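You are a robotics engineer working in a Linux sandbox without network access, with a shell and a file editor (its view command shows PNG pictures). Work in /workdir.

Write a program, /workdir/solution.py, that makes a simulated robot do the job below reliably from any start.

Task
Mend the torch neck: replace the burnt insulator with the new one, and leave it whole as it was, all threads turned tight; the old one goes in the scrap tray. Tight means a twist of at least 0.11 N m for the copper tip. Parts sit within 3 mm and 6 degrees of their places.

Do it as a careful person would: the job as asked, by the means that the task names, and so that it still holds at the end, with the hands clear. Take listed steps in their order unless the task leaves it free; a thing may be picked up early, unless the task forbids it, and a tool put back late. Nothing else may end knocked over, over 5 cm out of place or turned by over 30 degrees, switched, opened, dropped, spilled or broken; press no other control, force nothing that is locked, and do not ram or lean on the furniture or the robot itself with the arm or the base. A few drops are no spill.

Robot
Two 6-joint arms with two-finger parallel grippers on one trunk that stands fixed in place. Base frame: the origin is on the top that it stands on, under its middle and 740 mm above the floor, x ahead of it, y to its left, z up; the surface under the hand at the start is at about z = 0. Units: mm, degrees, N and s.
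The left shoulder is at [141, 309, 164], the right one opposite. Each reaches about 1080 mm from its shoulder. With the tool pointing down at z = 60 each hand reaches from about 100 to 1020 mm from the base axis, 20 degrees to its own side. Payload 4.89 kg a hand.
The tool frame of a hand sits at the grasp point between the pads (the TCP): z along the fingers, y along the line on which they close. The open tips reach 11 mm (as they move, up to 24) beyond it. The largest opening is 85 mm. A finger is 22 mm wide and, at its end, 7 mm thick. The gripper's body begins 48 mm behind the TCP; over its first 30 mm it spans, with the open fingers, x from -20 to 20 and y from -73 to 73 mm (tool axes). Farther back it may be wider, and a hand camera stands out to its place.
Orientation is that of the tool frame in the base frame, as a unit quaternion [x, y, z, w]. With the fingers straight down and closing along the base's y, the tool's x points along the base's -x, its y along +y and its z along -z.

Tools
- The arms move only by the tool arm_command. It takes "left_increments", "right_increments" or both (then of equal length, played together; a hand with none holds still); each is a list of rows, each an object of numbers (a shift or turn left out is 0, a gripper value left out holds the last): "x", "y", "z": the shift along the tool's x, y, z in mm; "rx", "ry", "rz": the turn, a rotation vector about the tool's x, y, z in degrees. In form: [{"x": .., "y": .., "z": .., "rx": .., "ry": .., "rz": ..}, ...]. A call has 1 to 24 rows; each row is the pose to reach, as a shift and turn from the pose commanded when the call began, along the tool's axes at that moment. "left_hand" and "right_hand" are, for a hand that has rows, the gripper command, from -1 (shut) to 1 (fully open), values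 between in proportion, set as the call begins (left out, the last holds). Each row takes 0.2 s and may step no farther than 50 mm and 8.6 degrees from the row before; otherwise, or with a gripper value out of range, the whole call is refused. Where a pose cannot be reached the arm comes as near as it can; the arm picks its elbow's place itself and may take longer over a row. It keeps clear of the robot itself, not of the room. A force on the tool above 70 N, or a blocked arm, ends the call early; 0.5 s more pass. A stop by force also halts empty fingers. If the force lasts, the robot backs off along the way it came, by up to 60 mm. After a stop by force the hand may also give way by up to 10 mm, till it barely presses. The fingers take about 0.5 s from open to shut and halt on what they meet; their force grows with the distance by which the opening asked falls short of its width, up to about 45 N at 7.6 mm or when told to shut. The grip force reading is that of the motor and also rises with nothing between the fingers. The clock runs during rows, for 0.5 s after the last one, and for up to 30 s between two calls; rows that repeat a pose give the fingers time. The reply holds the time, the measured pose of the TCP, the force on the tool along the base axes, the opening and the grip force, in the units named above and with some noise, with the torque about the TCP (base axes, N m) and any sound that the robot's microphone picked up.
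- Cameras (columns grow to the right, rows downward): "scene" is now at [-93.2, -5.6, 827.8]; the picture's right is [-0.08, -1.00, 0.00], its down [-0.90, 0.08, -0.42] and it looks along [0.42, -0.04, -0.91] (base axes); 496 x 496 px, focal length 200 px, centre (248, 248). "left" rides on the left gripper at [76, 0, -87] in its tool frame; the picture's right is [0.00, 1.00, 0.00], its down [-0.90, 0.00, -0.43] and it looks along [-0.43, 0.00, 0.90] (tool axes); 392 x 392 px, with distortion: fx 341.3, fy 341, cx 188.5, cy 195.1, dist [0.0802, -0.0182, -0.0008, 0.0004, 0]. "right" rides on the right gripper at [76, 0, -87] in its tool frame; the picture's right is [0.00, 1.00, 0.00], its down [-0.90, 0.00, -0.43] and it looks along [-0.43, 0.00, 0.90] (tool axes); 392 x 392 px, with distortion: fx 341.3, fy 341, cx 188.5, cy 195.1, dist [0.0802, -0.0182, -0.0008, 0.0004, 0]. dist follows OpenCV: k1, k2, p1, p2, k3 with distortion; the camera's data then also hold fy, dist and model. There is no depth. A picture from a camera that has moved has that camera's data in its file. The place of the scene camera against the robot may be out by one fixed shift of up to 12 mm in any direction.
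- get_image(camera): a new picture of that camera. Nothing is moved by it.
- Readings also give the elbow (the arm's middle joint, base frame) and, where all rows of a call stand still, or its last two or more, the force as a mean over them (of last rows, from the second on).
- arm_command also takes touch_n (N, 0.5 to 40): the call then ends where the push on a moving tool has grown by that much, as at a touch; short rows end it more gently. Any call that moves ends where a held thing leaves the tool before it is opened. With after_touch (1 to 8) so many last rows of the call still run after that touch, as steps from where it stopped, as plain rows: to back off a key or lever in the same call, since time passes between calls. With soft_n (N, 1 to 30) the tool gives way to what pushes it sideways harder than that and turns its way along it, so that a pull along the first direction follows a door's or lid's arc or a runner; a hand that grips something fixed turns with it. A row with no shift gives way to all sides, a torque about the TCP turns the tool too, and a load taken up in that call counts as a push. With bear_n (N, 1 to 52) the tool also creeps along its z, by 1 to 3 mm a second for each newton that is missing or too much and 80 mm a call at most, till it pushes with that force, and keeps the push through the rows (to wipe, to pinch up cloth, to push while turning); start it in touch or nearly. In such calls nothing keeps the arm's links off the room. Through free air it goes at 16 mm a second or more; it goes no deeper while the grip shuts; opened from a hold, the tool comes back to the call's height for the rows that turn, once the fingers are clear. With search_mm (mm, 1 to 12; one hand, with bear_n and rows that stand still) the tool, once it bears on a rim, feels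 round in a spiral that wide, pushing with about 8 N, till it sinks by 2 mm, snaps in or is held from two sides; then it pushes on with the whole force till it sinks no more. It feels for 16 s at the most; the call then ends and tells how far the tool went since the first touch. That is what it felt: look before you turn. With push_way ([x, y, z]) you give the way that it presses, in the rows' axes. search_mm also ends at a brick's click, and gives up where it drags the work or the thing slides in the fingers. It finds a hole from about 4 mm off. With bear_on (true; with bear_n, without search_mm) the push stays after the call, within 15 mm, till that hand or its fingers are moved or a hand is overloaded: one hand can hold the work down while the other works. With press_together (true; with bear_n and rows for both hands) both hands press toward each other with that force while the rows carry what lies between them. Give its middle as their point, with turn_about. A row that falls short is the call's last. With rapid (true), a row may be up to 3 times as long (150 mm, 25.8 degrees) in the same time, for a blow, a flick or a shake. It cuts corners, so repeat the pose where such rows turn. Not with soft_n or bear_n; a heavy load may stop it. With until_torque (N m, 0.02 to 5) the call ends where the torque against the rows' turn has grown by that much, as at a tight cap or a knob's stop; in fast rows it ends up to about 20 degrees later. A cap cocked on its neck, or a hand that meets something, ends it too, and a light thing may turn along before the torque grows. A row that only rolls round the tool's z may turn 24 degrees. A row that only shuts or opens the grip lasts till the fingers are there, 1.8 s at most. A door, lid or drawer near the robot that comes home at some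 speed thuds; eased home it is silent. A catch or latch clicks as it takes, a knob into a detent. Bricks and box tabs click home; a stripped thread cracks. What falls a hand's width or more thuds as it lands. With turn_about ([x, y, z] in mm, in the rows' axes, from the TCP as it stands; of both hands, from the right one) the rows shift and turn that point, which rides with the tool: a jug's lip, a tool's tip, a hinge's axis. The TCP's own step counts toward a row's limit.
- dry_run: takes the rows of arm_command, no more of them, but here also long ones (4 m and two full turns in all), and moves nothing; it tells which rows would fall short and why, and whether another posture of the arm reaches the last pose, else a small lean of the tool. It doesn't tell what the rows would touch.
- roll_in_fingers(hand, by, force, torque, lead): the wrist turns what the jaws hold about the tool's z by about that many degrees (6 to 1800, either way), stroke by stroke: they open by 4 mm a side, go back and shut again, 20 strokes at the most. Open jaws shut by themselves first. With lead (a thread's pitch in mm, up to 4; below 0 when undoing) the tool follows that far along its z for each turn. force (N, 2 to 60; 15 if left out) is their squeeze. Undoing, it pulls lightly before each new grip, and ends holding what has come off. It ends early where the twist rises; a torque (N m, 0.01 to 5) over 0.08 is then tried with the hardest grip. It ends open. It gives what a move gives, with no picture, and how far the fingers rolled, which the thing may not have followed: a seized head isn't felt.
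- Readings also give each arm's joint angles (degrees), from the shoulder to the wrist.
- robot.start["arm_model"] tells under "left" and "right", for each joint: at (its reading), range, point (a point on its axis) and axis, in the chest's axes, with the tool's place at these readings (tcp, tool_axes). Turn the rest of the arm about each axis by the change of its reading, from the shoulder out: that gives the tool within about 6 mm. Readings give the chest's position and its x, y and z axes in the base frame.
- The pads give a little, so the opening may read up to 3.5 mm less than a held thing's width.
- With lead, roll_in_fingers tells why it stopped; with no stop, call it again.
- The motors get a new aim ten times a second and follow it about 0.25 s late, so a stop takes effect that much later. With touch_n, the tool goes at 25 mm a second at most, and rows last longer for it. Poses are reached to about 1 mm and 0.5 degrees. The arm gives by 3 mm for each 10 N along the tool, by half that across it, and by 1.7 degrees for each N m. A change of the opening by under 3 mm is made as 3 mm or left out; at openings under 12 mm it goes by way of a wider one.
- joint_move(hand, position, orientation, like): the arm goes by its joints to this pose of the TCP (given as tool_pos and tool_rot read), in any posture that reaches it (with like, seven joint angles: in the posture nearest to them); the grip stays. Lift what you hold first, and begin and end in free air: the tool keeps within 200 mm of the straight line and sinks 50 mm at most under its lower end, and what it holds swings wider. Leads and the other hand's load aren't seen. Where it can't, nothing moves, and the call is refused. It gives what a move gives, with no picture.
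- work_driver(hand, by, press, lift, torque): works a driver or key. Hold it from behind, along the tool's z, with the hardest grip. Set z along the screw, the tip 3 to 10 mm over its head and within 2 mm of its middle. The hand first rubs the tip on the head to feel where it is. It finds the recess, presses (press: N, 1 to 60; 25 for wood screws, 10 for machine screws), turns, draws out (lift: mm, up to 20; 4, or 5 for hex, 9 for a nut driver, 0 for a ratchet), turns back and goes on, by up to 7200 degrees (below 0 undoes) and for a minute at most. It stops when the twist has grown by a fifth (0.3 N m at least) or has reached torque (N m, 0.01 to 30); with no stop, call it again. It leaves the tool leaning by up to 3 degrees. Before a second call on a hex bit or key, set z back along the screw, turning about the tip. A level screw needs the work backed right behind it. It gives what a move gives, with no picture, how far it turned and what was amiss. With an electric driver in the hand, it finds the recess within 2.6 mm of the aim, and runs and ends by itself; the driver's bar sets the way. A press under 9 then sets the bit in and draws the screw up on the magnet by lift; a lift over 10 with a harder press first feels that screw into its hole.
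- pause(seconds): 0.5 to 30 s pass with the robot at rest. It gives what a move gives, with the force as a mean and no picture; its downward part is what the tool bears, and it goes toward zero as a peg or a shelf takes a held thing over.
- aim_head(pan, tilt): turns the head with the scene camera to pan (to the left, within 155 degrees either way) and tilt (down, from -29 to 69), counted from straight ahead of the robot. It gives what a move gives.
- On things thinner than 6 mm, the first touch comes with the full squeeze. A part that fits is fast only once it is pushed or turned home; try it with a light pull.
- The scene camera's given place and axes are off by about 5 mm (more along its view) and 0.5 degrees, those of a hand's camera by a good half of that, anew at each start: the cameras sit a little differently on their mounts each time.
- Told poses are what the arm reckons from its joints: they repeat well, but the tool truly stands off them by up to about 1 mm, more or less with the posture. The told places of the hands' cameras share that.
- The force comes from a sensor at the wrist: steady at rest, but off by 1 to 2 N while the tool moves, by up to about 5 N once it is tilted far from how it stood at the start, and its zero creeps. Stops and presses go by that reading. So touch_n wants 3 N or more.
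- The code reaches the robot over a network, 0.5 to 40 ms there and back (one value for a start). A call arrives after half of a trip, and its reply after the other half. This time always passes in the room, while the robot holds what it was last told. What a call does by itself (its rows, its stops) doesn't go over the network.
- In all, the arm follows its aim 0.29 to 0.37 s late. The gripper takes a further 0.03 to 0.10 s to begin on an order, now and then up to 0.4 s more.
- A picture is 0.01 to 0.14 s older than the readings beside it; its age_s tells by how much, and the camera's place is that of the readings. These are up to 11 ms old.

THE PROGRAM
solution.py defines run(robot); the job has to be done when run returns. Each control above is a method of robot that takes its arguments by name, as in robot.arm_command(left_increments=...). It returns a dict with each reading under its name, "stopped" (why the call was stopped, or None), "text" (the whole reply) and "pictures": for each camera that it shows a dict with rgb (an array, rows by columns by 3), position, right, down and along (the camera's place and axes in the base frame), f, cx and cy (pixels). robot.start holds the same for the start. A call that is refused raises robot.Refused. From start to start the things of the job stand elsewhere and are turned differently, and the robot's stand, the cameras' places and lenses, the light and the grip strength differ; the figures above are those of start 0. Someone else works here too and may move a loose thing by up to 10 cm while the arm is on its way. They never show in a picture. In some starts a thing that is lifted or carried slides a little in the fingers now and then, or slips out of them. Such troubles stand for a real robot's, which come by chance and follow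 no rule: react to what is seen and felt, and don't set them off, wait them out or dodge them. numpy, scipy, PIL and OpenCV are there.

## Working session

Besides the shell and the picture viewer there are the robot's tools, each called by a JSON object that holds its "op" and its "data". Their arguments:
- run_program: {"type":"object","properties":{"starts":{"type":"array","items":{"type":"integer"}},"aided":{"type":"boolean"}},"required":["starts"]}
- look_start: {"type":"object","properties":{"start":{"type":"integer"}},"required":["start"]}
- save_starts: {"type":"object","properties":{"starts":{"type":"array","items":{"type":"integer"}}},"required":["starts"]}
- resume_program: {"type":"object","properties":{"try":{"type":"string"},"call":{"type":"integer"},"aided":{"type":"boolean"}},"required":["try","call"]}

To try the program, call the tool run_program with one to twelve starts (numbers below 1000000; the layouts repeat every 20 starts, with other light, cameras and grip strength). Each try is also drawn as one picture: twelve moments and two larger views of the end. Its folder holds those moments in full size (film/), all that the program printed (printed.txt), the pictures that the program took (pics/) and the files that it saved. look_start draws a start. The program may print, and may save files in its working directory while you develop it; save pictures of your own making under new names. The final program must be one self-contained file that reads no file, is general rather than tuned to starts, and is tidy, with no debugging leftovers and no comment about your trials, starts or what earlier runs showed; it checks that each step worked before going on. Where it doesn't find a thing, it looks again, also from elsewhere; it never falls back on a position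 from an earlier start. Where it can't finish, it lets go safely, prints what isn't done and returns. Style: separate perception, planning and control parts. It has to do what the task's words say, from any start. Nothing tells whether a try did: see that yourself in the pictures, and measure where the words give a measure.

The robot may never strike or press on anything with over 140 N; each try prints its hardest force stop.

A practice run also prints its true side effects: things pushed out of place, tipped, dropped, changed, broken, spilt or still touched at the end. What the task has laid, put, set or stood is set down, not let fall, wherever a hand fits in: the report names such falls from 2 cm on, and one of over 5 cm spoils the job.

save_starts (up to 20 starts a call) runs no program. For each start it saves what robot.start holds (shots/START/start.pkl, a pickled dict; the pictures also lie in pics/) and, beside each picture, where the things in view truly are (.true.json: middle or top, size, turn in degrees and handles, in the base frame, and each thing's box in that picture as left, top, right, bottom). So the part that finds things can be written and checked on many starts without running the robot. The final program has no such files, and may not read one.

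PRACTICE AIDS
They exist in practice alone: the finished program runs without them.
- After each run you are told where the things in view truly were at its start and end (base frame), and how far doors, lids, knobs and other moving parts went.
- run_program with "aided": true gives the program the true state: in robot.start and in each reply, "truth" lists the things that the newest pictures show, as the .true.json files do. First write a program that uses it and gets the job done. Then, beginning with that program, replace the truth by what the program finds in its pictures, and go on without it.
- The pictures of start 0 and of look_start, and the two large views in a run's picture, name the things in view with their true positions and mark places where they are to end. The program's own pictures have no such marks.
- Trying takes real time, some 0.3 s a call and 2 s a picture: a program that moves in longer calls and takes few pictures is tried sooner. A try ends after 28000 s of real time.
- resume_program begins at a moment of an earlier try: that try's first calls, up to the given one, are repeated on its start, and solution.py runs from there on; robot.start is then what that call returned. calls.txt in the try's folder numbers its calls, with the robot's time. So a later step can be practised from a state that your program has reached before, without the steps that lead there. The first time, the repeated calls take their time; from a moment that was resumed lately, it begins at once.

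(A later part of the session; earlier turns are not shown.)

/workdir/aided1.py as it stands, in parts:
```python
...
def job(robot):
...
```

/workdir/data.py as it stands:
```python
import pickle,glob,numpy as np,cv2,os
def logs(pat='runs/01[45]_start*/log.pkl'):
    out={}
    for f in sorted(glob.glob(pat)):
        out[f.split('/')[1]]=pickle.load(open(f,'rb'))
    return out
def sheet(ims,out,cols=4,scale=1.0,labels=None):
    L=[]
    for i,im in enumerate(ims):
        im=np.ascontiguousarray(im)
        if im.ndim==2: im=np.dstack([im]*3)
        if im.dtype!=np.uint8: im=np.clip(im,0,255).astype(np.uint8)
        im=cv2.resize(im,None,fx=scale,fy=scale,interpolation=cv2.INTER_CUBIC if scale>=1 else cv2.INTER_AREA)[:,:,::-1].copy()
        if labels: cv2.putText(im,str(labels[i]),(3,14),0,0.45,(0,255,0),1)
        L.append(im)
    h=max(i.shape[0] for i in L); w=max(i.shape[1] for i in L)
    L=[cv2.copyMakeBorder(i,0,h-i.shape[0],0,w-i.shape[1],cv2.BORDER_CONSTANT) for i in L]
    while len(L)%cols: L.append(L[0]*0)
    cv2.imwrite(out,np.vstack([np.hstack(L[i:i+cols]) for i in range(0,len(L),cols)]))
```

View /workdir/my/a.png

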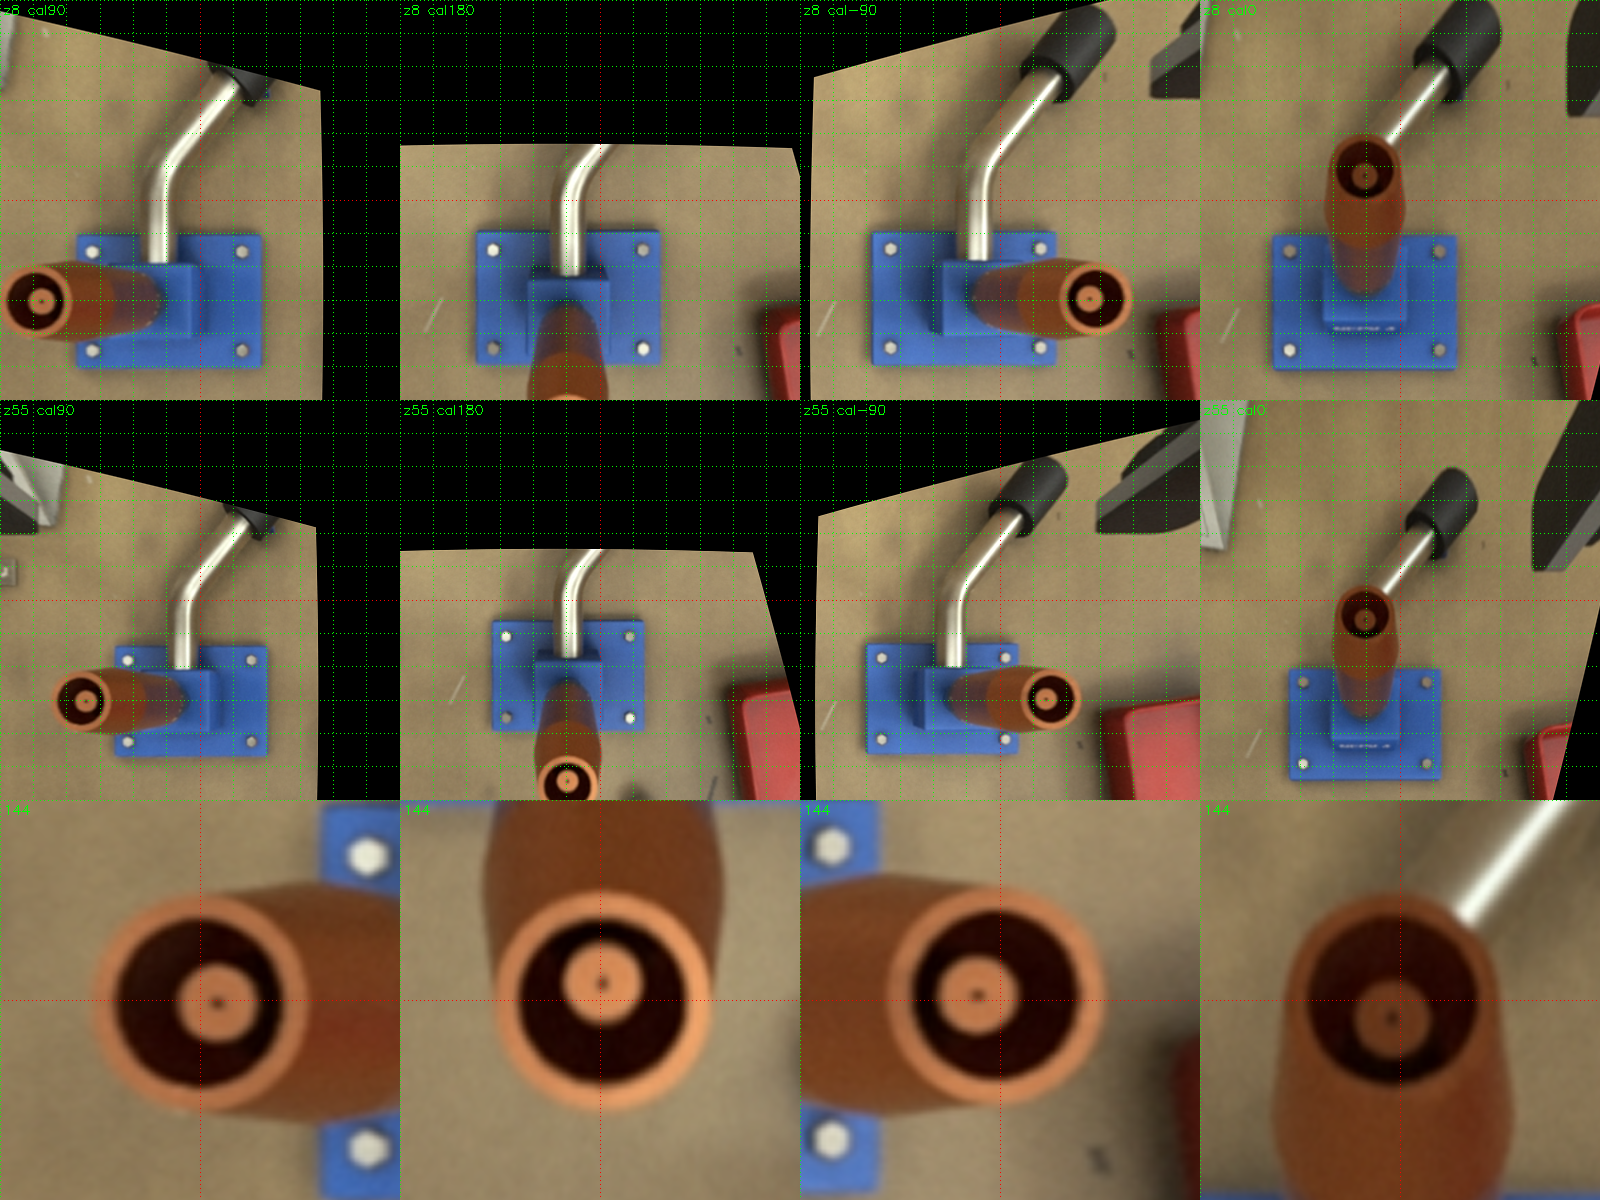

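```bash
mkdir -p /workdir/src; cd /workdir; cat > src/a_shapes.py <<'E'
"""Replace the burnt insulator of a welding torch neck.

The right hand pulls the nozzle, unscrews the tip, lifts off the diffuser and
the burnt insulator, and builds the neck up again with the new insulator.
Lengths are in mm, angles in degrees, places in the robot's base frame.

Sections: shapes, perception, planning, control, the job.
"""
from dataclasses import dataclass
from functools import lru_cache
from itertools import combinations, product

import cv2
import numpy as np
from scipy.optimize import least_squares, minimize
from scipy.spatial import ConvexHull
from scipy.spatial.transform import Rotation


class Trouble(Exception):
    """A step did not work."""


class Slipped(Trouble):
    """The held part has left the fingers."""


# =============================================================================
# Shapes. A shape is a list of convex pieces, each an array of corner points.
# =============================================================================

UP = np.array([0.0, 0.0, 1.0])


def at(place, z):
    return np.array([place[0], place[1], z], float)


def heading(angle):
    return np.array([np.cos(np.radians(angle)), np.sin(np.radians(angle)), 0.0])


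def bearing(vector):
    return float(np.degrees(np.arctan2(vector[1], vector[0])))


def apart(a, b):
    """The distance of two places, seen from above."""
    return float(np.hypot(a[0] - b[0], a[1] - b[1]))


def box(xs, ys, zs):
    return np.array(list(product(xs, ys, zs)), float)


def circle(centre, axis, radius, count=24):
    across = np.cross(axis, UP if abs(axis[2]) < 0.9 else [1.0, 0.0, 0.0])
    across /= np.linalg.norm(across)
    turn = np.linspace(0, 2 * np.pi, count, endpoint=False)[:, None]
    return centre + radius * (np.cos(turn) * across + np.sin(turn) * np.cross(axis, across))


def rod(start, end, radius):
    start, end = np.array(start, float), np.array(end, float)
    axis = (end - start) / np.linalg.norm(end - start)
    return np.vstack([circle(start, axis, radius, 12), circle(end, axis, radius, 12)])


def placed(shape, spot):
    """The shape set on the bench at spot = (x, y, turn)."""
    ahead = heading(spot[2])
    axes = np.array([ahead, np.cross(UP, ahead), UP])
    return [piece @ axes + at(spot, 0) for piece in shape]


@dataclass(frozen=True)
class Part:
    """A round part of the neck. Heights count from its lower end."""
    name: str
    colour: str
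    outline: tuple      # convex sections, each as (height, radius) pairs
    width: float        # between the pads
    hold: float         # height of the TCP in a grip from above
    seat: float         # z of the lower end when it sits on the neck
    bore: float = 0.0   # radius of the hole in its upper end

    @property
    def length(self):
        return self.outline[-1][-1][0]

    @property
    def two_way(self):
        """Both ends are alike."""
        return self.outline[0][0][1] == self.outline[-1][-1][1]


@dataclass
class Lie:
    """Where a part is: its middle, and the direction of its upper end."""
    part: Part
    centre: np.ndarray
    axis: np.ndarray

    @classmethod
    def standing(cls, part, foot):
        return cls(part, np.array(foot, float) + UP * part.length / 2, UP)

    @property
    def foot(self):
        return self.centre - self.axis * self.part.length / 2

    @property
    def top(self):
        return self.centre + self.axis * self.part.length / 2

    @property
    def upright(self):
        return self.axis[2] > 0.9

    def shape(self):
        rim = circle(np.zeros(3), self.axis, 1.0)
        return [np.vstack([self.foot + self.axis * h + rim * r for h, r in section])
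                for section in self.part.outline]


NOZZLE = Part('copper nozzle', 'copper', (((0, 14), (46, 14), (70, 11)),), 28, 44, 74, 8.5)
TIP = Part('copper tip', 'copper',
           (((0, 3), (7, 3)), ((7, 7), (19, 7)), ((19, 6), (31, 6), (40, 4))), 15, 33, 101)
DIFFUSER = Part('gas diffuser', 'pink', (((0, 9.5), (18, 9.5)),), 19, 26, 90, 6.1)
BURNT = Part('burnt insulator', 'soot', (((0, 11), (16, 11)),), 22, 26, 74, 6.1)
FRESH = Part('new insulator', 'white', (((0, 11), (16, 11)),), 22, 26, 74, 6.1)

POST_TOP = 108.0
THREAD_PITCH = 1.25
PLATE_TOP, TRAY_FLOOR, RACK_TOP = 8.0, 4.0, 12.0
RACK_HOLE, RACK_PITCH, STUB = 4.0, 23.5, 7.0

STAND = [box((-40, 40), (-55, 55), (0, PLATE_TOP)), box((-18, 18), (-20, 20), (0, 70))]
BOLTS = [rod((x, y, 8), (x, y, 13), 5) for x in (-30, 30) for y in (-45, 45)]
POST = [rod((0, 0, 70), (0, 0, 74), 14), rod((0, 0, 74), (0, 0, POST_TOP), 6)]
TUBE = [rod((18, 0, 27), (72, 0, 27), 7), rod((70, 0, 27), (126, -42, 27), 7)]
TUBE_END = [rod((122, -40, 27), (154, -64, 27), 15)]
TRAY = [box((-65, 65), (-50, 50), (0, 28))]
TRAY_WALLS = [box(xs, (-50, 50), (0, 28)) for xs in ((-65, -61), (61, 65))] + \
             [box((-65, 65), ys, (0, 28)) for ys in ((-50, -46), (46, 50))]
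RACK = [box((-40, 40), (-13, 13), (0, RACK_TOP))]
RACK_TABS = [box(xs, (-10, 10), (0, 7)) for xs in ((-58, -40), (40, 58))]
LEAFLET = [np.vstack([box((-210, 210), (-96, 96), (0,)), box((-210, 210), (0,), (265,))])]
ROBOT_TRUNK = [box((-150, 80), (-45, 45), (0, 170)), rod((60, 420, 0), (60, 420, 260), 95)]

PAD_HALF = 11.0
CAMERA_AT = np.array([76.0, 0.0, -87.0])


def finger_reach(gap):
    """How far the finger ends stand beyond the TCP."""
    return np.sqrt(57.0 ** 2 - (gap / 2 - 5.5) ** 2) - 33.0


def finger_shape(gap):
    """Pads and linkages in the tool frame."""
    half, end = gap / 2, finger_reach(gap)
    pieces = []
    for side in (-1, 1):
        def slab(x, inner, outer, z):
            return box((-x, x), (side * inner, side * outer), (z,))
        pieces += [np.vstack([slab(PAD_HALF, half, half + 7.5, end), slab(PAD_HALF, half, half + 9, end - 20)]),
                   np.vstack([slab(PAD_HALF, half, half + 9, end - 20), slab(14, half, half + 17, end - 38)]),
                   np.vstack([slab(14, half + 2, half + 20, end - 38), slab(20, half + 2, half + 33, end - 55),
                              slab(20, 12, 73, -78)])]
    return pieces


def hand_shape(gap):
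    """Fingers, body, camera and wrist in the tool frame."""
    return finger_shape(gap) + [box((-20, 20), (-35, 35), (-48, -78)), rod((0, 0, -78), (0, 0, -190), 45),
                                rod((0, 0, -190), (0, 0, -320), 62),
                                CAMERA_AT + box((-40, 24), (-24, 24), (8, -35))]


@dataclass
class Pose:
    """A pose of the tool: fingers down, turned by yaw, then tilted about the closing line.

    At yaw 0 the camera is on the robot's side of the fingers. A positive tilt raises it.
    """
    place: np.ndarray
    yaw: float = 0.0
    tilt: float = 0.0

    @property
    def rotation(self):
        return Rotation.from_euler('ZY', [self.yaw, 180 + self.tilt], degrees=True)

    def shifted(self, by):
        return Pose(self.place + by, self.yaw, self.tilt)

    def at_height(self, z):
        return Pose(at(self.place, z), self.yaw, self.tilt)

    def towards(self, other, share):
        return Pose(*(a + (b - a) * share for a, b in
                      ((self.place, other.place), (self.yaw, other.yaw), (self.tilt, other.tilt))))

    def carry(self, points):
        """Points of the tool frame in the base frame."""
        return self.rotation.apply(points) + self.place

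E
cat > src/b_perception.py <<'E'

# =============================================================================
# Perception
# =============================================================================

# Colours as (log red/green, log blue/green), counted from the bench's wood.
TINTS = {
    'wood': ((0, 0), (0.03, -0.08), (0.06, -0.16)),
    'grey': ((-0.09, 0.15), (-0.15, 0.24), (-0.22, 0.36)),
    'pink': ((0.2, 0.25), (0.3, 0.27)),
    'copper': ((0.3, -0.05), (0.38, -0.18), (0.43, -0.33), (0.48, -0.5), (0.55, -0.1), (0.7, -0.35), (0.9, -0.25)),
    'red': ((0.6, 0.19), (0.75, 0.17), (0.9, 0.12), (1.1, 0.05)),
    'blue': ((-0.5, 0.7), (-0.65, 0.85)),
    'brass': ((0.1, -0.45), (0.12, -0.7)),
}


def ramp(values, low, high):
    return np.clip((values - low) / (high - low), 0, 1)


class View:
    """An undistorted picture with its camera's pose and its colours."""

    def __init__(self, picture, mount_error=np.zeros(6)):
        self.focus = np.array([picture['f'], picture.get('fy', picture['f'])], float)
        self.middle = np.array([picture['cx'], picture['cy']], float)
        self.told = (np.array(picture['position'], float),
                     np.array([picture[key] for key in ('right', 'down', 'along')], float))
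        self.remount(mount_error)
        lens = np.array([[self.focus[0], 0, self.middle[0]], [0, self.focus[1], self.middle[1]], [0, 0, 1]])
        bend = np.array(picture.get('dist', np.zeros(5)), float)
        rgb = np.asarray(picture['rgb'], np.float32)
        self.valid = cv2.undistort(np.ones(rgb.shape[:2], np.float32), lens, bend) > 0.99
        red, green, blue = np.log(cv2.GaussianBlur(cv2.undistort(rgb, lens, bend), (0, 0), 0.7) + 8).transpose(2, 0, 1)
        levels = np.dstack([red - green, blue - green, green])
        wood = (abs(levels[..., 0] - 0.2) < 0.15) & (abs(levels[..., 1] + 0.35) < 0.14) & (green > 4)
        levels -= np.median(levels[wood], axis=0) if wood.mean() > 0.02 else np.float32([0.2, -0.33, 4.8])
        self.light = np.ascontiguousarray(levels[..., 2])
        self.off_tint = {name: np.min([np.hypot(levels[..., 0] - u, levels[..., 1] - v) for u, v in tints], axis=0)
                         for name, tints in TINTS.items()}

    def remount(self, error):
        """Correct the camera's pose by a shift and a turn in its own axes."""
        origin, axes = self.told
        self.origin = origin + error[:3] @ axes
        self.axes = Rotation.from_rotvec(error[3:], degrees=True).as_matrix() @ axes

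    def project(self, points):
        seen = (np.asarray(points) - self.origin) @ self.axes.T
        return seen[..., :2] / np.maximum(seen[..., 2:], 10) * self.focus + self.middle

    def point_at(self, pixel, z):
        ray = np.append((np.asarray(pixel) - self.middle) / self.focus, 1) @ self.axes
        return self.origin + ray * (z - self.origin[2]) / ray[2]

    def mm_per_pixel(self, point):
        return (point - self.origin) @ self.axes[2] / self.focus[0]

    def sample(self, image, points):
        pixels = np.atleast_2d(self.project(points)).astype(np.float32)
        grid = pixels if pixels.ndim == 3 else pixels[None]
        return cv2.remap(image.astype(np.float32), grid, None, cv2.INTER_LINEAR).reshape(pixels.shape[:-1])

    def draw(self, shape, size=None, corner=(0, 0), zoom=1.0):
        """The shape's silhouette, in the whole picture or in a zoomed window of it."""
        canvas = np.zeros(size or self.valid.shape, np.uint8)
        for piece in shape:
            pixels = np.clip((self.project(piece) - corner) * zoom, -4000, 4000)
            cv2.fillConvexPoly(canvas, cv2.convexHull(np.int32(np.round(pixels * 16))), 1, shift=4)
        return canvas

    def free_of(self, shape, margin=3):
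        """The valid pixels that the shape does not cover."""
        return self.valid & (cv2.dilate(self.draw(shape), np.ones((2 * margin + 1,) * 2, np.uint8)) == 0)

    def likeness(self, colour):
        """From 0 to 1, how much each pixel looks like the colour."""
        if colour == 'white':
            return self.likeness('grey') * ramp(self.light, -1.5, -1.0)
        if colour == 'soot':
            plain = np.minimum(self.off_tint['wood'], self.off_tint['grey'])
            return ramp(self.light, -0.45, -0.95) * ramp(plain, 0.35, 0.2)
        rival = np.min([off for name, off in self.off_tint.items() if name != colour], axis=0)
        return ramp(self.off_tint[colour] / (self.off_tint[colour] + rival + 1e-6), 0.75, 0.25)

    def blobs(self, colour, z, areas, ignore=()):
        """Patches of the colour whose area on the level z is in range: (middle, outline) of each."""
        mask = np.uint8((self.likeness(colour) > 0.5) & self.free_of(ignore))
        mask = cv2.morphologyEx(mask, cv2.MORPH_OPEN, np.ones((2, 2), np.uint8), anchor=(0, 0))
        found = []
        for contour in cv2.findContours(mask, cv2.RETR_EXTERNAL, cv2.CHAIN_APPROX_NONE)[0]:
            if len(contour) < 8:
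                continue
            outline = np.array([self.point_at(pixel, z) for pixel in cv2.convexHull(contour)[:, 0]])
            flat = cv2.moments(np.float32(outline[:, :2]))
            if areas[0] < flat['m00'] < areas[1] and (outline - self.origin).dot(self.axes[2]).min() > 0:
                found.append((np.array([flat['m10'] / flat['m00'], flat['m01'] / flat['m00'], z]), outline))
        return found


class Silhouettes:
    """Windows round a thing in one or more views, to fit its shape to its colour."""

    def __init__(self, views, colour, centre, radius, ignore=()):
        self.windows = []
        for view in views:
            half = radius / max(view.mm_per_pixel(centre), 0.1)
            corner, zoom = view.project(centre) - half, 100 / half
            warp = np.array([[zoom, 0, -corner[0] * zoom], [0, zoom, -corner[1] * zoom]])
            like, valid = (cv2.warpAffine(np.float32(image), warp, (200, 200))
                           for image in (view.likeness(colour), view.free_of(ignore)))
            self.windows.append((view, corner, zoom, like, valid, (2 * like - 1) * valid))

    def gain(self, shape):
        return sum(float(weight[view.draw(shape, (200, 200), corner, zoom) > 0].sum())
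                   for view, corner, zoom, _, _, weight in self.windows)

    def fit(self, shape_of, guess, steps, effort=40):
        """The values near the guess whose shape covers the colour best, and that shape's gain."""
        guess, steps = np.array(guess, float), np.array(steps, float)
        simplex = np.vstack([np.zeros(len(guess)), np.eye(len(guess))])
        best = minimize(lambda x: -self.gain(shape_of(guess + x * steps)), simplex[0], method='Nelder-Mead',
                        options=dict(initial_simplex=simplex, xatol=0.02, fatol=1, maxfev=effort * len(guess)))
        return guess + best.x * steps, -best.fun

    def match(self, shape):
        """The overlap of shape and colour, from 0 to 1, and the share of the shape that is in sight."""
        both = either = visible = whole = 1e-6
        for view, corner, zoom, like, valid, _ in self.windows:
            drawn = view.draw(shape, (200, 200), corner, zoom)
            near = cv2.dilate(drawn, np.ones((25, 25), np.uint8)) * valid
            both += (drawn * (like > 0.5) * valid).sum()
            either += (np.maximum(drawn, like > 0.5) * near).sum()
            visible += (drawn * valid).sum()
            whole += drawn.sum()
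        return (both / either if visible > 50 else 0.0), visible / whole


def hole_contrast(view, centres, radius):
    """How much darker it is just inside than just outside level circles, for an array of centres."""
    rim = circle(np.zeros(3), UP, 1.0, 36)
    band = max(0.5, 1.2 * view.mm_per_pixel(centres[0]))
    inside, outside = (centres[:, None] + rim * (radius + side * band) for side in (-1, 1))
    step = view.sample(view.light, outside) - view.sample(view.light, inside)
    seen = view.sample(view.valid, outside) * view.sample(view.valid, inside)
    return (np.tanh(step) * seen).mean(axis=1)


def find_hole(view, guess, radius, span):
    """The middle of the dark round hole within span of the guess, and its contrast."""
    best = np.array(guess, float)
    for reach in (span, span / 8, span / 50):
        offsets = np.linspace(-reach, reach, 21)
        centres = best + box(offsets, offsets, (0,))
        contrast = hole_contrast(view, centres, radius)
        best = centres[contrast.argmax()]
    return best, float(contrast.max())


def find_mouth(view, guess, span):
    """The middle of the nozzle's mouth on the neck."""
    mouth, contrast = find_hole(view, at(guess, NOZZLE.seat + NOZZLE.length), NOZZLE.bore, span)
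    return mouth if contrast > 0.3 else None


def calibrate(views, mouths):
    """The camera's error on its mount and the neck's axis, from the mouth seen all round."""
    pixels = [view.project(mouth) for view, mouth in zip(views, mouths)]

    def misfit(values):
        for view in views:
            view.remount(values[:6])
        off = [view.project(at(values[6:], mouths[0][2])) - pixel for view, pixel in zip(views, pixels)]
        return np.concatenate([np.ravel(off) / 0.3, values[:3] / 2.0, values[3:6] / 0.3])

    best = least_squares(misfit, np.r_[np.zeros(6), np.mean(mouths, axis=0)[:2]]).x
    worst = np.abs(misfit(best)[:-6]).max() * 0.3
    return (best[:6], best[6:]) if worst < 2.0 else None


def bare_share(view, points):
    """The share of the points at which the view shows bare wood."""
    return float(view.sample((view.likeness('wood') > 0.5) & view.valid & (view.light > -0.7), points).mean())


def find_stand(view):
    """The rough middle of the blue plate that has bench all round it."""
    plates = [(bare_share(view, circle(at(middle, 0), UP, 95)), tuple(middle))
              for middle, _ in view.blobs('blue', PLATE_TOP, (3500, 16000))]
    bare, middle = max(plates, default=(0, None))
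    return np.array(middle[:2]) if bare > 0.45 else None


def find_stand_turn(views, neck):
    """The direction in which the torch's tube leaves the stand."""
    blue = Silhouettes(views, 'blue', at(neck, 20), 110)
    turn = max(range(0, 180, 10), key=lambda angle: blue.gain(placed(STAND, (*neck, angle))))
    turn = blue.fit(lambda x: placed(STAND, (*neck, x[0])), [turn], [4])[0][0]
    black = Silhouettes(views, 'soot', at(neck, 20), 220)
    return max((turn, turn - 180), key=lambda angle: black.gain(placed(TUBE_END, (*neck, angle))))


def find_block(views, shape, colour, z, areas, least_match, near=None):
    """The spot (x, y, turn) of an oblong thing on the bench, by its colour and outline."""
    radius = 1.5 * np.linalg.norm(np.vstack(shape), axis=1).max()
    best, best_match = None, least_match
    for view in views:
        for middle, _ in view.blobs(colour, z, areas):
            if near is not None and apart(middle, near[0]) > near[1]:
                continue
            seen = Silhouettes(views, colour, middle, radius)
            rough = [seen.fit(lambda x: placed(shape, x), (*middle[:2], turn), (radius / 8, radius / 8, 15), 25)
                     for turn in range(0, 180, 45)]
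            spot = seen.fit(lambda x: placed(shape, x), max(rough, key=lambda r: r[1])[0], (5, 5, 3))[0]
            match, visible = seen.match(placed(shape, spot))
            if match > best_match and visible > 0.1:
                best, best_match = spot, match
    return best


def rack_holes(spot):
    return [at(spot, RACK_TOP) + heading(spot[2]) * RACK_PITCH * k for k in (0, -1, 1)]


def find_rack(views):
    """The spot of the rack: three dark holes in a row, in wood."""
    best, best_depth = None, 0.0
    for view in views:
        hollow = cv2.GaussianBlur(view.light, (0, 0), 4.0) - cv2.GaussianBlur(view.light, (0, 0), 1.0)
        peaks = (hollow == cv2.dilate(hollow, np.ones((7, 7), np.uint8))) & (hollow > 0.25) & view.valid
        holes = [(view.point_at((u, v), RACK_TOP), hollow[v, u]) for v, u in np.argwhere(peaks)]
        holes = [hole for hole in holes if bare_share(view, circle(hole[0], UP, 9, 12)) > 0.7]
        for (a, depth_a), (b, depth_b) in combinations(holes, 2):
            if abs(apart(a, b) - 2 * RACK_PITCH) < 4:
                for c, depth_c in holes:
                    depth = min(depth_a, depth_b, depth_c)
                    if apart(c, (a + b) / 2) < 2.5 and depth > best_depth:
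                        best, best_depth = np.append(((a + b + c) / 3)[:2], bearing(b - a)), depth
    return best


def fit_standing(seen, part, foot):
    shift = seen.fit(lambda x: Lie.standing(part, foot + at(x, 0)).shape(), (0, 0), (3, 3))[0]
    return Lie.standing(part, foot + at(shift, 0))


def fit_lying(seen, part, centre, free_height):
    """The best fit of the part on its side; with two views its height and slope are fitted too."""
    def lie(x):
        slope = np.radians(x[4]) if len(x) > 3 else 0.0
        return Lie(part, centre + at(x, x[3] if len(x) > 3 else 0),
                   heading(x[2]) * np.cos(slope) + UP * np.sin(slope))

    rough = [seen.fit(lambda x: lie(x).shape(), (0, 0, angle), (3, 3, 15), 20)
             for angle in range(0, 180 if part.two_way else 360, 45)]
    best = max(rough, key=lambda r: r[1])[0]
    if free_height:
        return lie(seen.fit(lambda x: lie(x).shape(), (*best, 0, 0), (1.5, 1.5, 5, 4, 5), 60)[0])
    return lie(seen.fit(lambda x: lie(x).shape(), best, (1, 1, 4))[0])

E
cat src/a_shapes.py src/b_perception.py > sol.py
cat > t1.py <<'E'
from data import *; from sol import *
import time
np.set_printoptions(precision=2,suppress=True)
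L=logs()
def mk(e,err=np.zeros(6)):
    v=View(e['pic'],err)
    if 'pos' in e:
        R=Rotation.from_quat(e['rot']); v.valid=v.free_of([R.apply(p)+e['pos'] for p in finger_shape(e['gap'])])
    v.rgb=cv2.undistort(e['pic']['rgb'],np.array([[v.focus[0],0,v.middle[0]],[0,v.focus[1],v.middle[1]],[0,0,1]]),np.array(e['pic'].get('dist',np.zeros(5)),float))
    return v
def over(v,shapes,col=(0,255,0),z=1):
    im=v.rgb.copy()
    for s in shapes:
        for p in s:
            cv2.polylines(im,[cv2.convexHull(np.int32(np.clip(v.project(p),-2000,2000)*16))],True,col,1,cv2.LINE_AA,shift=4)
    cs=cv2.findContours(np.uint8(v.valid),cv2.RETR_LIST,cv2.CHAIN_APPROX_NONE)[0]; cv2.drawContours(im,cs,-1,(255,255,0),1)
    return im
def alltruth(l):
    S={}
    for e in l[::-1]: S.update(e['truth'])
    return S
CAL={}
if __name__=='__main__':
  ims=[]
  for k,l in L.items():
    t0=time.time(); T=alltruth(l); c=np.array(T['copper nozzle']['centre'][:2])
    sc=mk(l[0]); s=find_stand(sc)
    V=[mk(e) for e in l[2:7]]
    M=[find_hole(v,at(c,144),8.5,8) for v in V]
    err,neck=calibrate(V,[m[0] for m in M]); CAL[k]=(err,neck)
    res=np.array([find_mouth(v,neck,3)[:2]-neck for v in V])
    ov=mk(l[1],err)
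    turn=find_stand_turn([ov]+V[:1],neck)
    tray=find_block([ov],TRAY,'red',14,(2000,25000),0.6)
    rack=find_rack([ov,V[0]])
    lf=find_block([sc],LEAFLET,'white',130,(30000,300000),0.4,near=(neck,600))
    print(k,'stand',s-c,'con',round(min(m[1] for m in M),2),'err',err,'neck',neck-c,'res',abs(res).max().round(2),'turn',round(turn,1),'\n    tray',tray-[*T['scrap tray']['centre'][:2],T['scrap tray']['yaw']],'rack',None if rack is None else rack-[*c,0],'leaf',None if lf is None else lf-[*T['leaflet']['centre'][:2],T['leaflet']['yaw']],round(time.time()-t0,1))
    if k[-1] in '25':
        sh=[placed(STAND+BOLTS+POST+TUBE+TUBE_END,(*neck,turn)),placed(TRAY,tray),placed(LEAFLET,[*T['leaflet']['centre'][:2],T['leaflet']['yaw']]),Lie.standing(NOZZLE,at(neck,74)).shape(),ROBOT_TRUNK]+([placed(RACK+RACK_TABS,rack)] if rack is not None else [])
        ims+=[over(v,sh) for v in (ov,V[0],V[2],mk(l[10],err))]
  sheet(ims,'my/a.png',4)
  pickle.dump(CAL,open('my/cal.pkl','wb'))
E
python3 t1.py
```

```text
014_start0 stand [1.31 0.77] con 0.56 err [ 0.38 -2.92 -0.45 -0.29 -0.13 -0.05] neck [-0.39  0.07] res 0.42 turn -0.1 
    tray [   0.87    0.59 -180.03] rack [ 92.65 187.03  89.97] leaf [43.27  6.67  0.54] 0.6
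014_start6 stand [2.8  6.16] con 0.68 err [-0.59 -2.31 -0.2  -0.21 -0.05 -0.04] neck [ 0.01 -0.52] res 0.18 turn 0.7 
    tray [ 0.29 -0.1   1.01] rack [ 91.36 188.38  89.95] leaf [-834.33 -366.03   81.88] 0.5
015_start0 stand [1.31 0.77] con 0.56 err [ 0.42 -2.91 -0.68 -0.3  -0.13 -0.04] neck [-0.42  0.11] res 0.3 turn -0.1 
    tray [   1.03   -0.68 -180.2 ] rack [ 92.59 187.09  89.98] leaf [43.27  6.67  0.54] 0.5
015_start1 stand [2.65 5.48] con 0.57 err [ 4.    0.86 -2.14 -0.34 -0.09  0.1 ] neck [0.15 0.42] res 0.27 turn -0.1 
    tray [-1.45 -5.29 -0.8 ] rack [ 93.29 188.05  90.07] leaf [ 44.88   1.12 180.85] 0.5
015_start10 stand [2.02 8.7 ] con 0.77 err [ 1.42 -0.31  1.23  0.22  0.01  0.06] neck [ 0.19 -0.75] res 0.19 turn 0.0 
    tray [ 1.96 -3.21  0.75] rack [ 94.91 188.7   89.28] leaf [ 38.23  14.36 180.15] 0.5
015_start11 stand [9.47 5.7 ] con 0.63 err [-2.84  2.4  -0.7   0.04  0.18 -0.01] neck [-0.46 -0.64] res 0.06 turn 0.1 
    tray [ 1.7  -2.26  0.05] rack [ 94.63 190.14  89.63] leaf [-731.72 -326.52  240.59] 0.5
015_start12 stand [-2.62 -3.05] con 0.84 err [ 0.04 -0.03  2.85  0.51 -0.12 -0.05] neck [-0.16  0.56] res 0.17 turn 0.0 
    tray [  3.36  -1.49 180.46] rack [ 96.16 191.21  89.96] leaf [ 41.49  -4.98 180.89] 0.5
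015_start2 stand [-0.58 -2.24] con 0.7 err [-0.18 -0.43  1.35  0.22  0.11  0.04] neck [0.06 0.29] res 0.2 turn 0.5 
    tray [ 1.54 -0.13 -0.24] rack [ 95.21 192.19  89.37] leaf [-864.62 -421.97  297.59] 0.4
015_start3 stand [-2.5   8.47] con 0.74 err [ 2.17 -0.25  0.53  0.08 -0.08  0.04] neck [0.6  0.19] res 0.17 turn 0.0 
    tray [  2.4   -0.16 180.84] rack [ 95.68 190.6   90.59] leaf [-892.37 -486.62   96.98] 0.4
015_start4 stand [13.76 -7.12] con 0.75 err [-2.77 -0.38  0.73  0.09 -0.14 -0.16] neck [0.06 0.33] res 0.09 turn 0.3 
    tray [  4.3   -0.2  179.76] rack [ 96.6  190.08  90.72] leaf [-422.39 -910.73  304.29] 0.5
015_start5 stand [ 0.03 13.59] con 0.75 err [1.04 0.57 0.42 0.11 0.13 0.1 ] neck [ 0.32 -0.6 ] res 0.14 turn 0.0 
    tray [  1.18  -5.91 180.36] rack [ 96.01 188.12  90.12] leaf [ 51.3   13.6  180.38] 0.5
015_start7 stand [4.77 2.65] con 0.75 err [ 0.24 -0.05  0.95  0.17 -0.11 -0.05] neck [-0.35  0.53] res 0.13 turn 0.1 
    tray [  3.35  -3.91 184.01] rack [ 94.54 188.93  89.48] leaf [ 41.62  17.49 180.18] 0.5
015_start8 stand [3.06 0.26] con 0.68 err [-0.22  1.41 -0.8  -0.02 -0.06 -0.04] neck [0.74 0.01] res 0.19 turn 0.0 
    tray [  5.57   0.04 180.54] rack [ 96.14 190.4   89.51] leaf [ 46.18   6.31 179.86] 0.5
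015_start9 stand [-3.9  16.22] con 0.79 err [ 2.71 -0.96  2.39  0.34 -0.24 -0.03] neck [-0.12 -0.72] res 0.33 turn 0.0 
    tray [  4.85  -1.44 180.65] rack [ 95.04 191.52  89.05] leaf [ 33.75  14.22 179.51] 0.5
```

View /workdir/my/a.png

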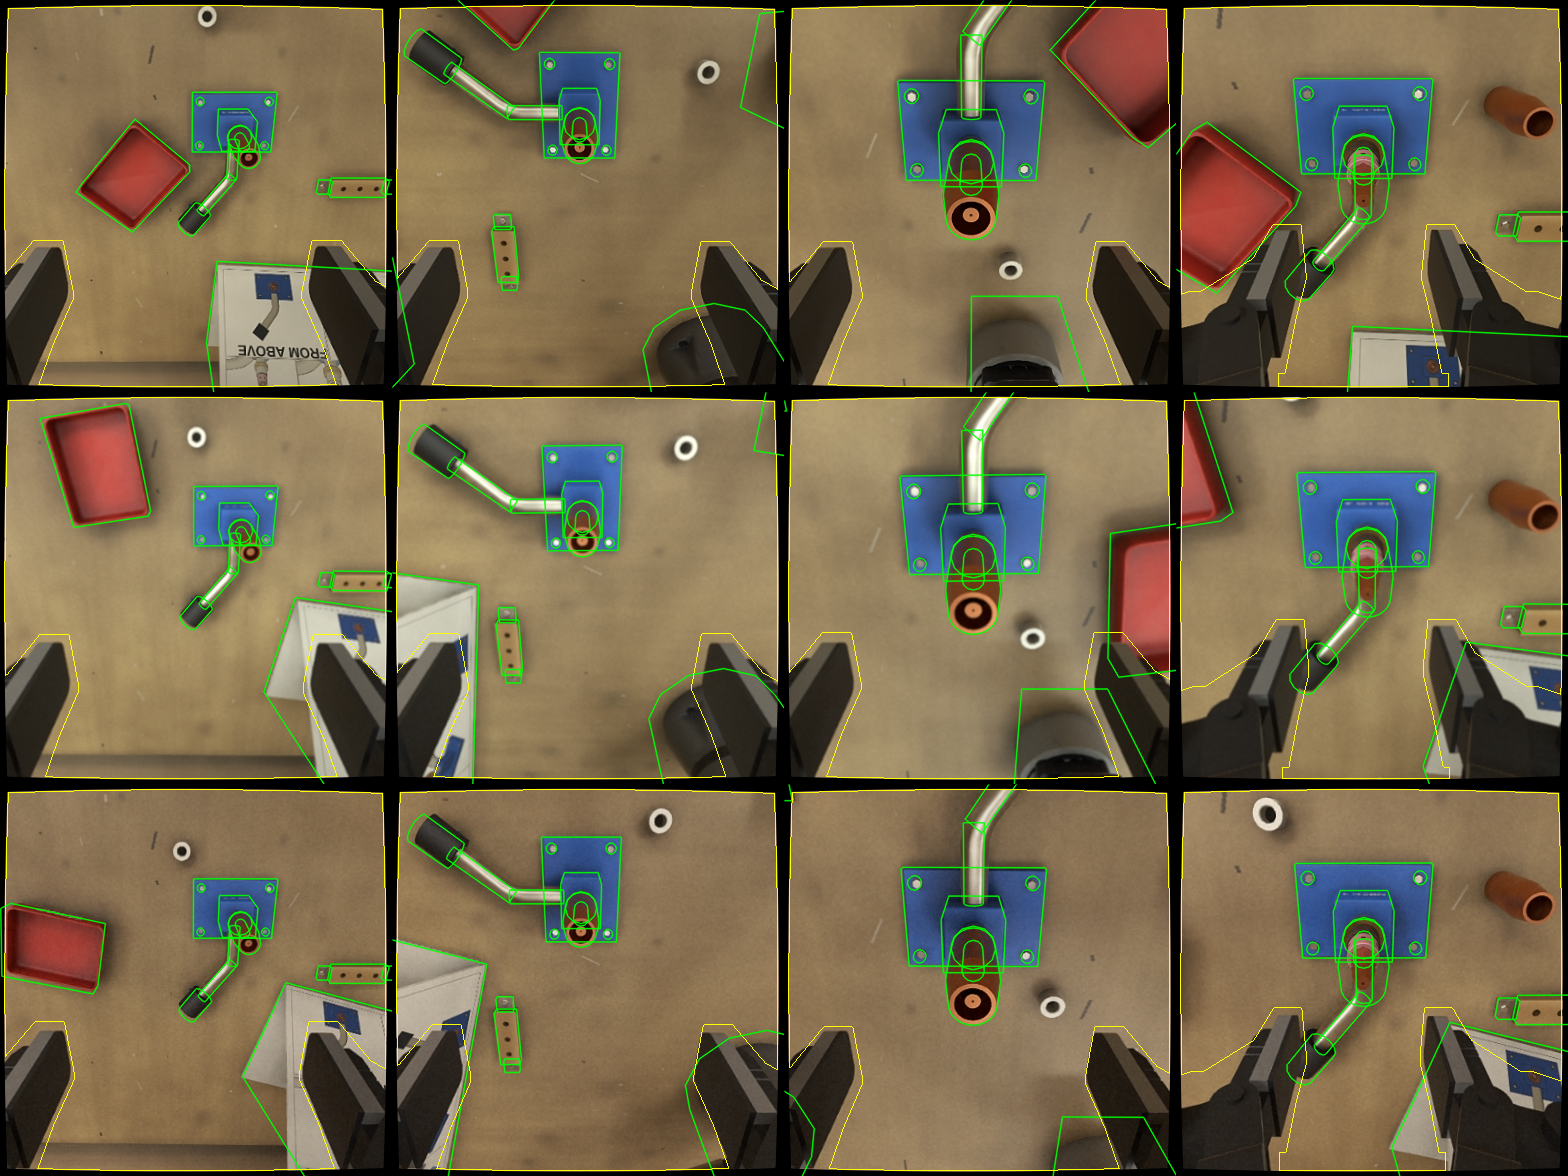

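```bash
cd /workdir; python3 - <<'E'
import re
s=open('src/a_shapes.py').read()
s=s.replace("box((-210, 210), (0,), (265,))","box((-210, 210), (39,), (265,))")
open('src/a_shapes.py','w').write(s)
s=open('src/b_perception.py').read()
s=s.replace("for turn in range(0, 180, 45)]\n            spot","for turn in range(0, 360, 45)]\n            spot")
s+='''
def find_part(views, part, ignore, floor_at, near=None):
    """How a loose part stands or lies in the views, or None. near is (place, distance)."""
    areas = (0.3 * part.width * min(part.length, 30), 4 * part.width * part.length)
    best, best_match, tried = None, 0.55, []
    for view in views:
        for middle, _ in view.blobs(part.colour, part.width / 2, areas, ignore):
            if any(apart(middle, other) < 12 for other in tried):
                continue
            tried.append(middle)
            pixel, floor = view.project(middle), floor_at(middle)
            foot = at(view.point_at(pixel, floor + part.length / 2), floor)
            if near is not None and min(apart(middle, near[0]), apart(foot, near[0])) > near[1]:
                continue
            seen = Silhouettes(views, part.colour, middle, 0.6 * part.length + part.width + 8, ignore)
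            options = [fit_standing(seen, part, foot),
                       fit_lying(seen, part, view.point_at(pixel, floor + part.width / 2), len(views) > 1)]
            for lie in options:
                match, visible = seen.match(lie.shape())
                if part.two_way and lie.upright:
                    match += 0.5 * (max(find_hole(v, lie.top, part.bore, 2)[1] for v in views) - 0.15)
                if match > best_match and visible > 0.4:
                    best, best_match = lie, match
                if DEBUG is not None: DEBUG.append((lie, match, visible, seen.match(lie.shape())[0]))
    return best


def find_on_neck(view, part, neck, ignore):
    """The part as it sits on the neck's axis, at whatever height, or None."""
    def lie(x):
        return Lie.standing(part, at(neck, x[0]))

    seen = Silhouettes([view], part.colour, lie([part.seat + 10]).centre, part.length / 2 + 35, ignore)
    height = max(np.arange(part.seat - 6, part.seat + 40, 2), key=lambda z: seen.gain(lie([z]).shape()))
    found = lie(seen.fit(lambda x: lie(x).shape(), [height], [1])[0])
    return found if seen.match(found.shape())[0] > 0.5 else None

DEBUG=None
'''
open('src/b_perception.py','w').write(s)
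E
cat src/a_shapes.py src/b_perception.py > sol.py
cat > t2.py <<'E'
from t1 import *
import sol
CAL=pickle.load(open('my/cal.pkl','rb'))
P={p.name:p for p in (NOZZLE,TIP,DIFFUSER,BURNT,FRESH)}
stat={}
ims=[];lab=[]
for k,l in L.items():
    err,neck=CAL[k]; T0=alltruth(l); c=np.array(T0['copper nozzle']['centre'][:2]); off=at(neck-c,0)
    lf=placed(LEAFLET,[*T0['leaflet']['centre'][:2],T0['leaflet']['yaw']]); rack=[*(c+[95,190]),90]
    for i,e in enumerate(l):
        if e['tag'] not in('over','approach','pregrip','lost','racked','on','end'): continue
        v=None
        for n,t in e['truth'].items():
            if n not in P: continue
            p=P[n]; C=np.array(t['centre'])+off; v=v or mk(e,err)
            uv=v.project(C)
            if uv.min()<25 or uv.max()>367 or not v.valid[int(uv[1]),int(uv[0])]: continue
            ign=lf+placed(TUBE+TUBE_END+BOLTS,(*neck,0))+placed(RACK_TABS,rack)+ROBOT_TRUNK if p.colour in('white','soot') else lf
            if C[2]>70:
                if (e['tag']=='on' and n in('new insulator','gas diffuser') and abs(C[2]+18-e['pos'][2])<3) or (e['tag']=='end' and n=='copper nozzle'):
                    r=find_on_neck(v,p,neck,[]); stat.setdefault((n,'neck'),[]).append([np.nan]*3 if r is None else r.centre-C)
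                continue
            if e['tag'] not in('lost','over') and apart(C,e['pos'])>15: continue
            sol.DEBUG=D=[]
            fl=round(C[2]-(p.length/2 if t['tilt']<45 else p.width/2))
            r=find_part([v],p,ign,lambda xy:fl,near=(C,30))
            bad=r is None or r.upright!=(t['tilt']<45) or apart(r.centre,C)>(4 if e['tag'] in('over','lost') else 1.8)
            if t['tilt']>45 or bad:
                print(k,i,e['tag'],n,t['tilt'],t['yaw'],None if r is None else (r.centre-C,round(bearing(r.axis))),[(d[0].upright,round(d[1],2),round(d[2],2)) for d in D])
                uvv=tuple(map(float,uv)); im=over(v,[d[0].shape() for d in D if r is d[0]]); lk=np.dstack([v.likeness(p.colour)*255]*3).astype(np.uint8)
                ims+=[cv2.getRectSubPix(im,(130,130),uvv),cv2.getRectSubPix(lk,(130,130),uvv)]; lab+=[k+' '+str(i),n]
            elif len(D)==2: stat.setdefault((n,e['tag']),[]).append([*(r.centre-C)[:2],D[0][3],D[0][1],D[1][1]])
for k,x in sorted(stat.items()):
    x=np.array(x); print(k,len(x),'mean',x.mean(0),'min',x.min(0),'max',x.max(0))
sheet(ims[:48],'my/a.png',8,1.5,lab)
E
python3 t2.py
```

```text
014_start6 23 lost gas diffuser 90 -61.0 (array([-0.38,  0.58, -0.5 ]), 30) [(np.True_, np.float32(0.79), np.float64(1.0)), (np.False_, np.float32(0.96), np.float64(1.0))]
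015_start10 10 lost copper nozzle 90 6.0 (array([ 0.57, -1.08,  0.  ]), -84) [(np.True_, np.float32(0.55), np.float64(1.0)), (np.False_, np.float32(0.92), np.float64(1.0))]
015_start11 14 lost copper tip 90 -18.0 (array([ 0.62,  0.89, -0.5 ]), -108) [(np.True_, np.float32(0.6), np.float64(1.0)), (np.False_, np.float32(0.83), np.float64(1.0))]
015_start12 25 approach new insulator 0 146.0 None []
015_start2 25 approach new insulator 0 93.0 None []
015_start2 26 pregrip new insulator 0 93.0 None []
015_start8 36 lost gas diffuser 90 -130.0 (array([-0.14,  0.3 , -0.5 ]), 51) [(np.True_, np.float32(0.73), np.float64(1.0)), (np.False_, np.float32(0.95), np.float64(1.0))]
('copper nozzle', 'approach') 9 mean [-0.35 -0.32  0.87  0.87  0.74] min [-1.37 -0.67  0.83  0.83  0.72] max [ 0.52 -0.03  0.91  0.91  0.76]
('copper nozzle', 'lost') 2 mean [-1.   -0.31  0.9   0.9   0.76] min [-2.49 -0.48  0.89  0.89  0.68] max [ 0.48 -0.13  0.91  0.91  0.84]
('copper nozzle', 'neck') 9 mean [ 0.    0.   -1.57] min [ 0.    0.   -3.22] max [ 0.   0.  -0.5]
('copper nozzle', 'pregrip') 9 mean [ 0.56 -0.17  0.9   0.9   0.75] min [-1.23 -0.46  0.85  0.85  0.72] max [1.58 0.08 0.95 0.95 0.8 ]
('copper tip', 'approach') 9 mean [ 0.04 -0.09  0.91  0.91  0.68] min [-0.75 -0.58  0.89  0.89  0.66] max [0.41 0.36 0.92 0.92 0.69]
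('copper tip', 'pregrip') 9 mean [-0.09 -0.19  0.91  0.91  0.88] min [-1.02 -1.02  0.88  0.88  0.86] max [0.51 0.38 0.93 0.93 0.89]
('copper tip', 'racked') 11 mean [-0.14 -0.24  0.91  0.91  0.88] min [-1.1  -1.27  0.88  0.88  0.85] max [0.68 0.65 0.93 0.93 0.9 ]
('gas diffuser', 'approach') 11 mean [0.12 0.02 0.94 1.17 0.87] min [-0.39 -0.18  0.93  1.1   0.85] max [0.57 0.25 0.96 1.23 0.88]
('gas diffuser', 'neck') 9 mean [ 0.11  0.   -0.73] min [ 0.    0.   -2.31] max [ 1.   0.  -0.3]
('gas diffuser', 'pregrip') 10 mean [-0.05 -0.09  0.94  1.07  0.88] min [-0.49 -0.57  0.89  0.99  0.85] max [0.54 0.4  0.97 1.14 0.91]
('new insulator', 'approach') 9 mean [-0.07 -0.32  0.93  1.14  0.85] min [-0.36 -0.96  0.92  1.09  0.84] max [0.31 0.38 0.94 1.15 0.87]
('new insulator', 'lost') 1 mean [-0.64  0.11  0.86  1.1   0.84] min [-0.64  0.11  0.86  1.1   0.84] max [-0.64  0.11  0.86  1.1   0.84]
('new insulator', 'neck') 10 mean [ 0.    0.   -1.09] min [ 0.    0.   -2.47] max [ 0.    0.   -0.06]
('new insulator', 'over') 13 mean [-0.33 -0.61  0.83  1.08  0.79] min [-1.61 -2.33  0.71  0.95  0.67] max [1.32 2.04 0.89 1.17 0.87]
('new insulator', 'pregrip') 9 mean [-0.1  -0.33  0.94  1.08  0.9 ] min [-1.05 -0.9   0.89  1.01  0.86] max [0.71 0.23 0.97 1.12 0.95]
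```

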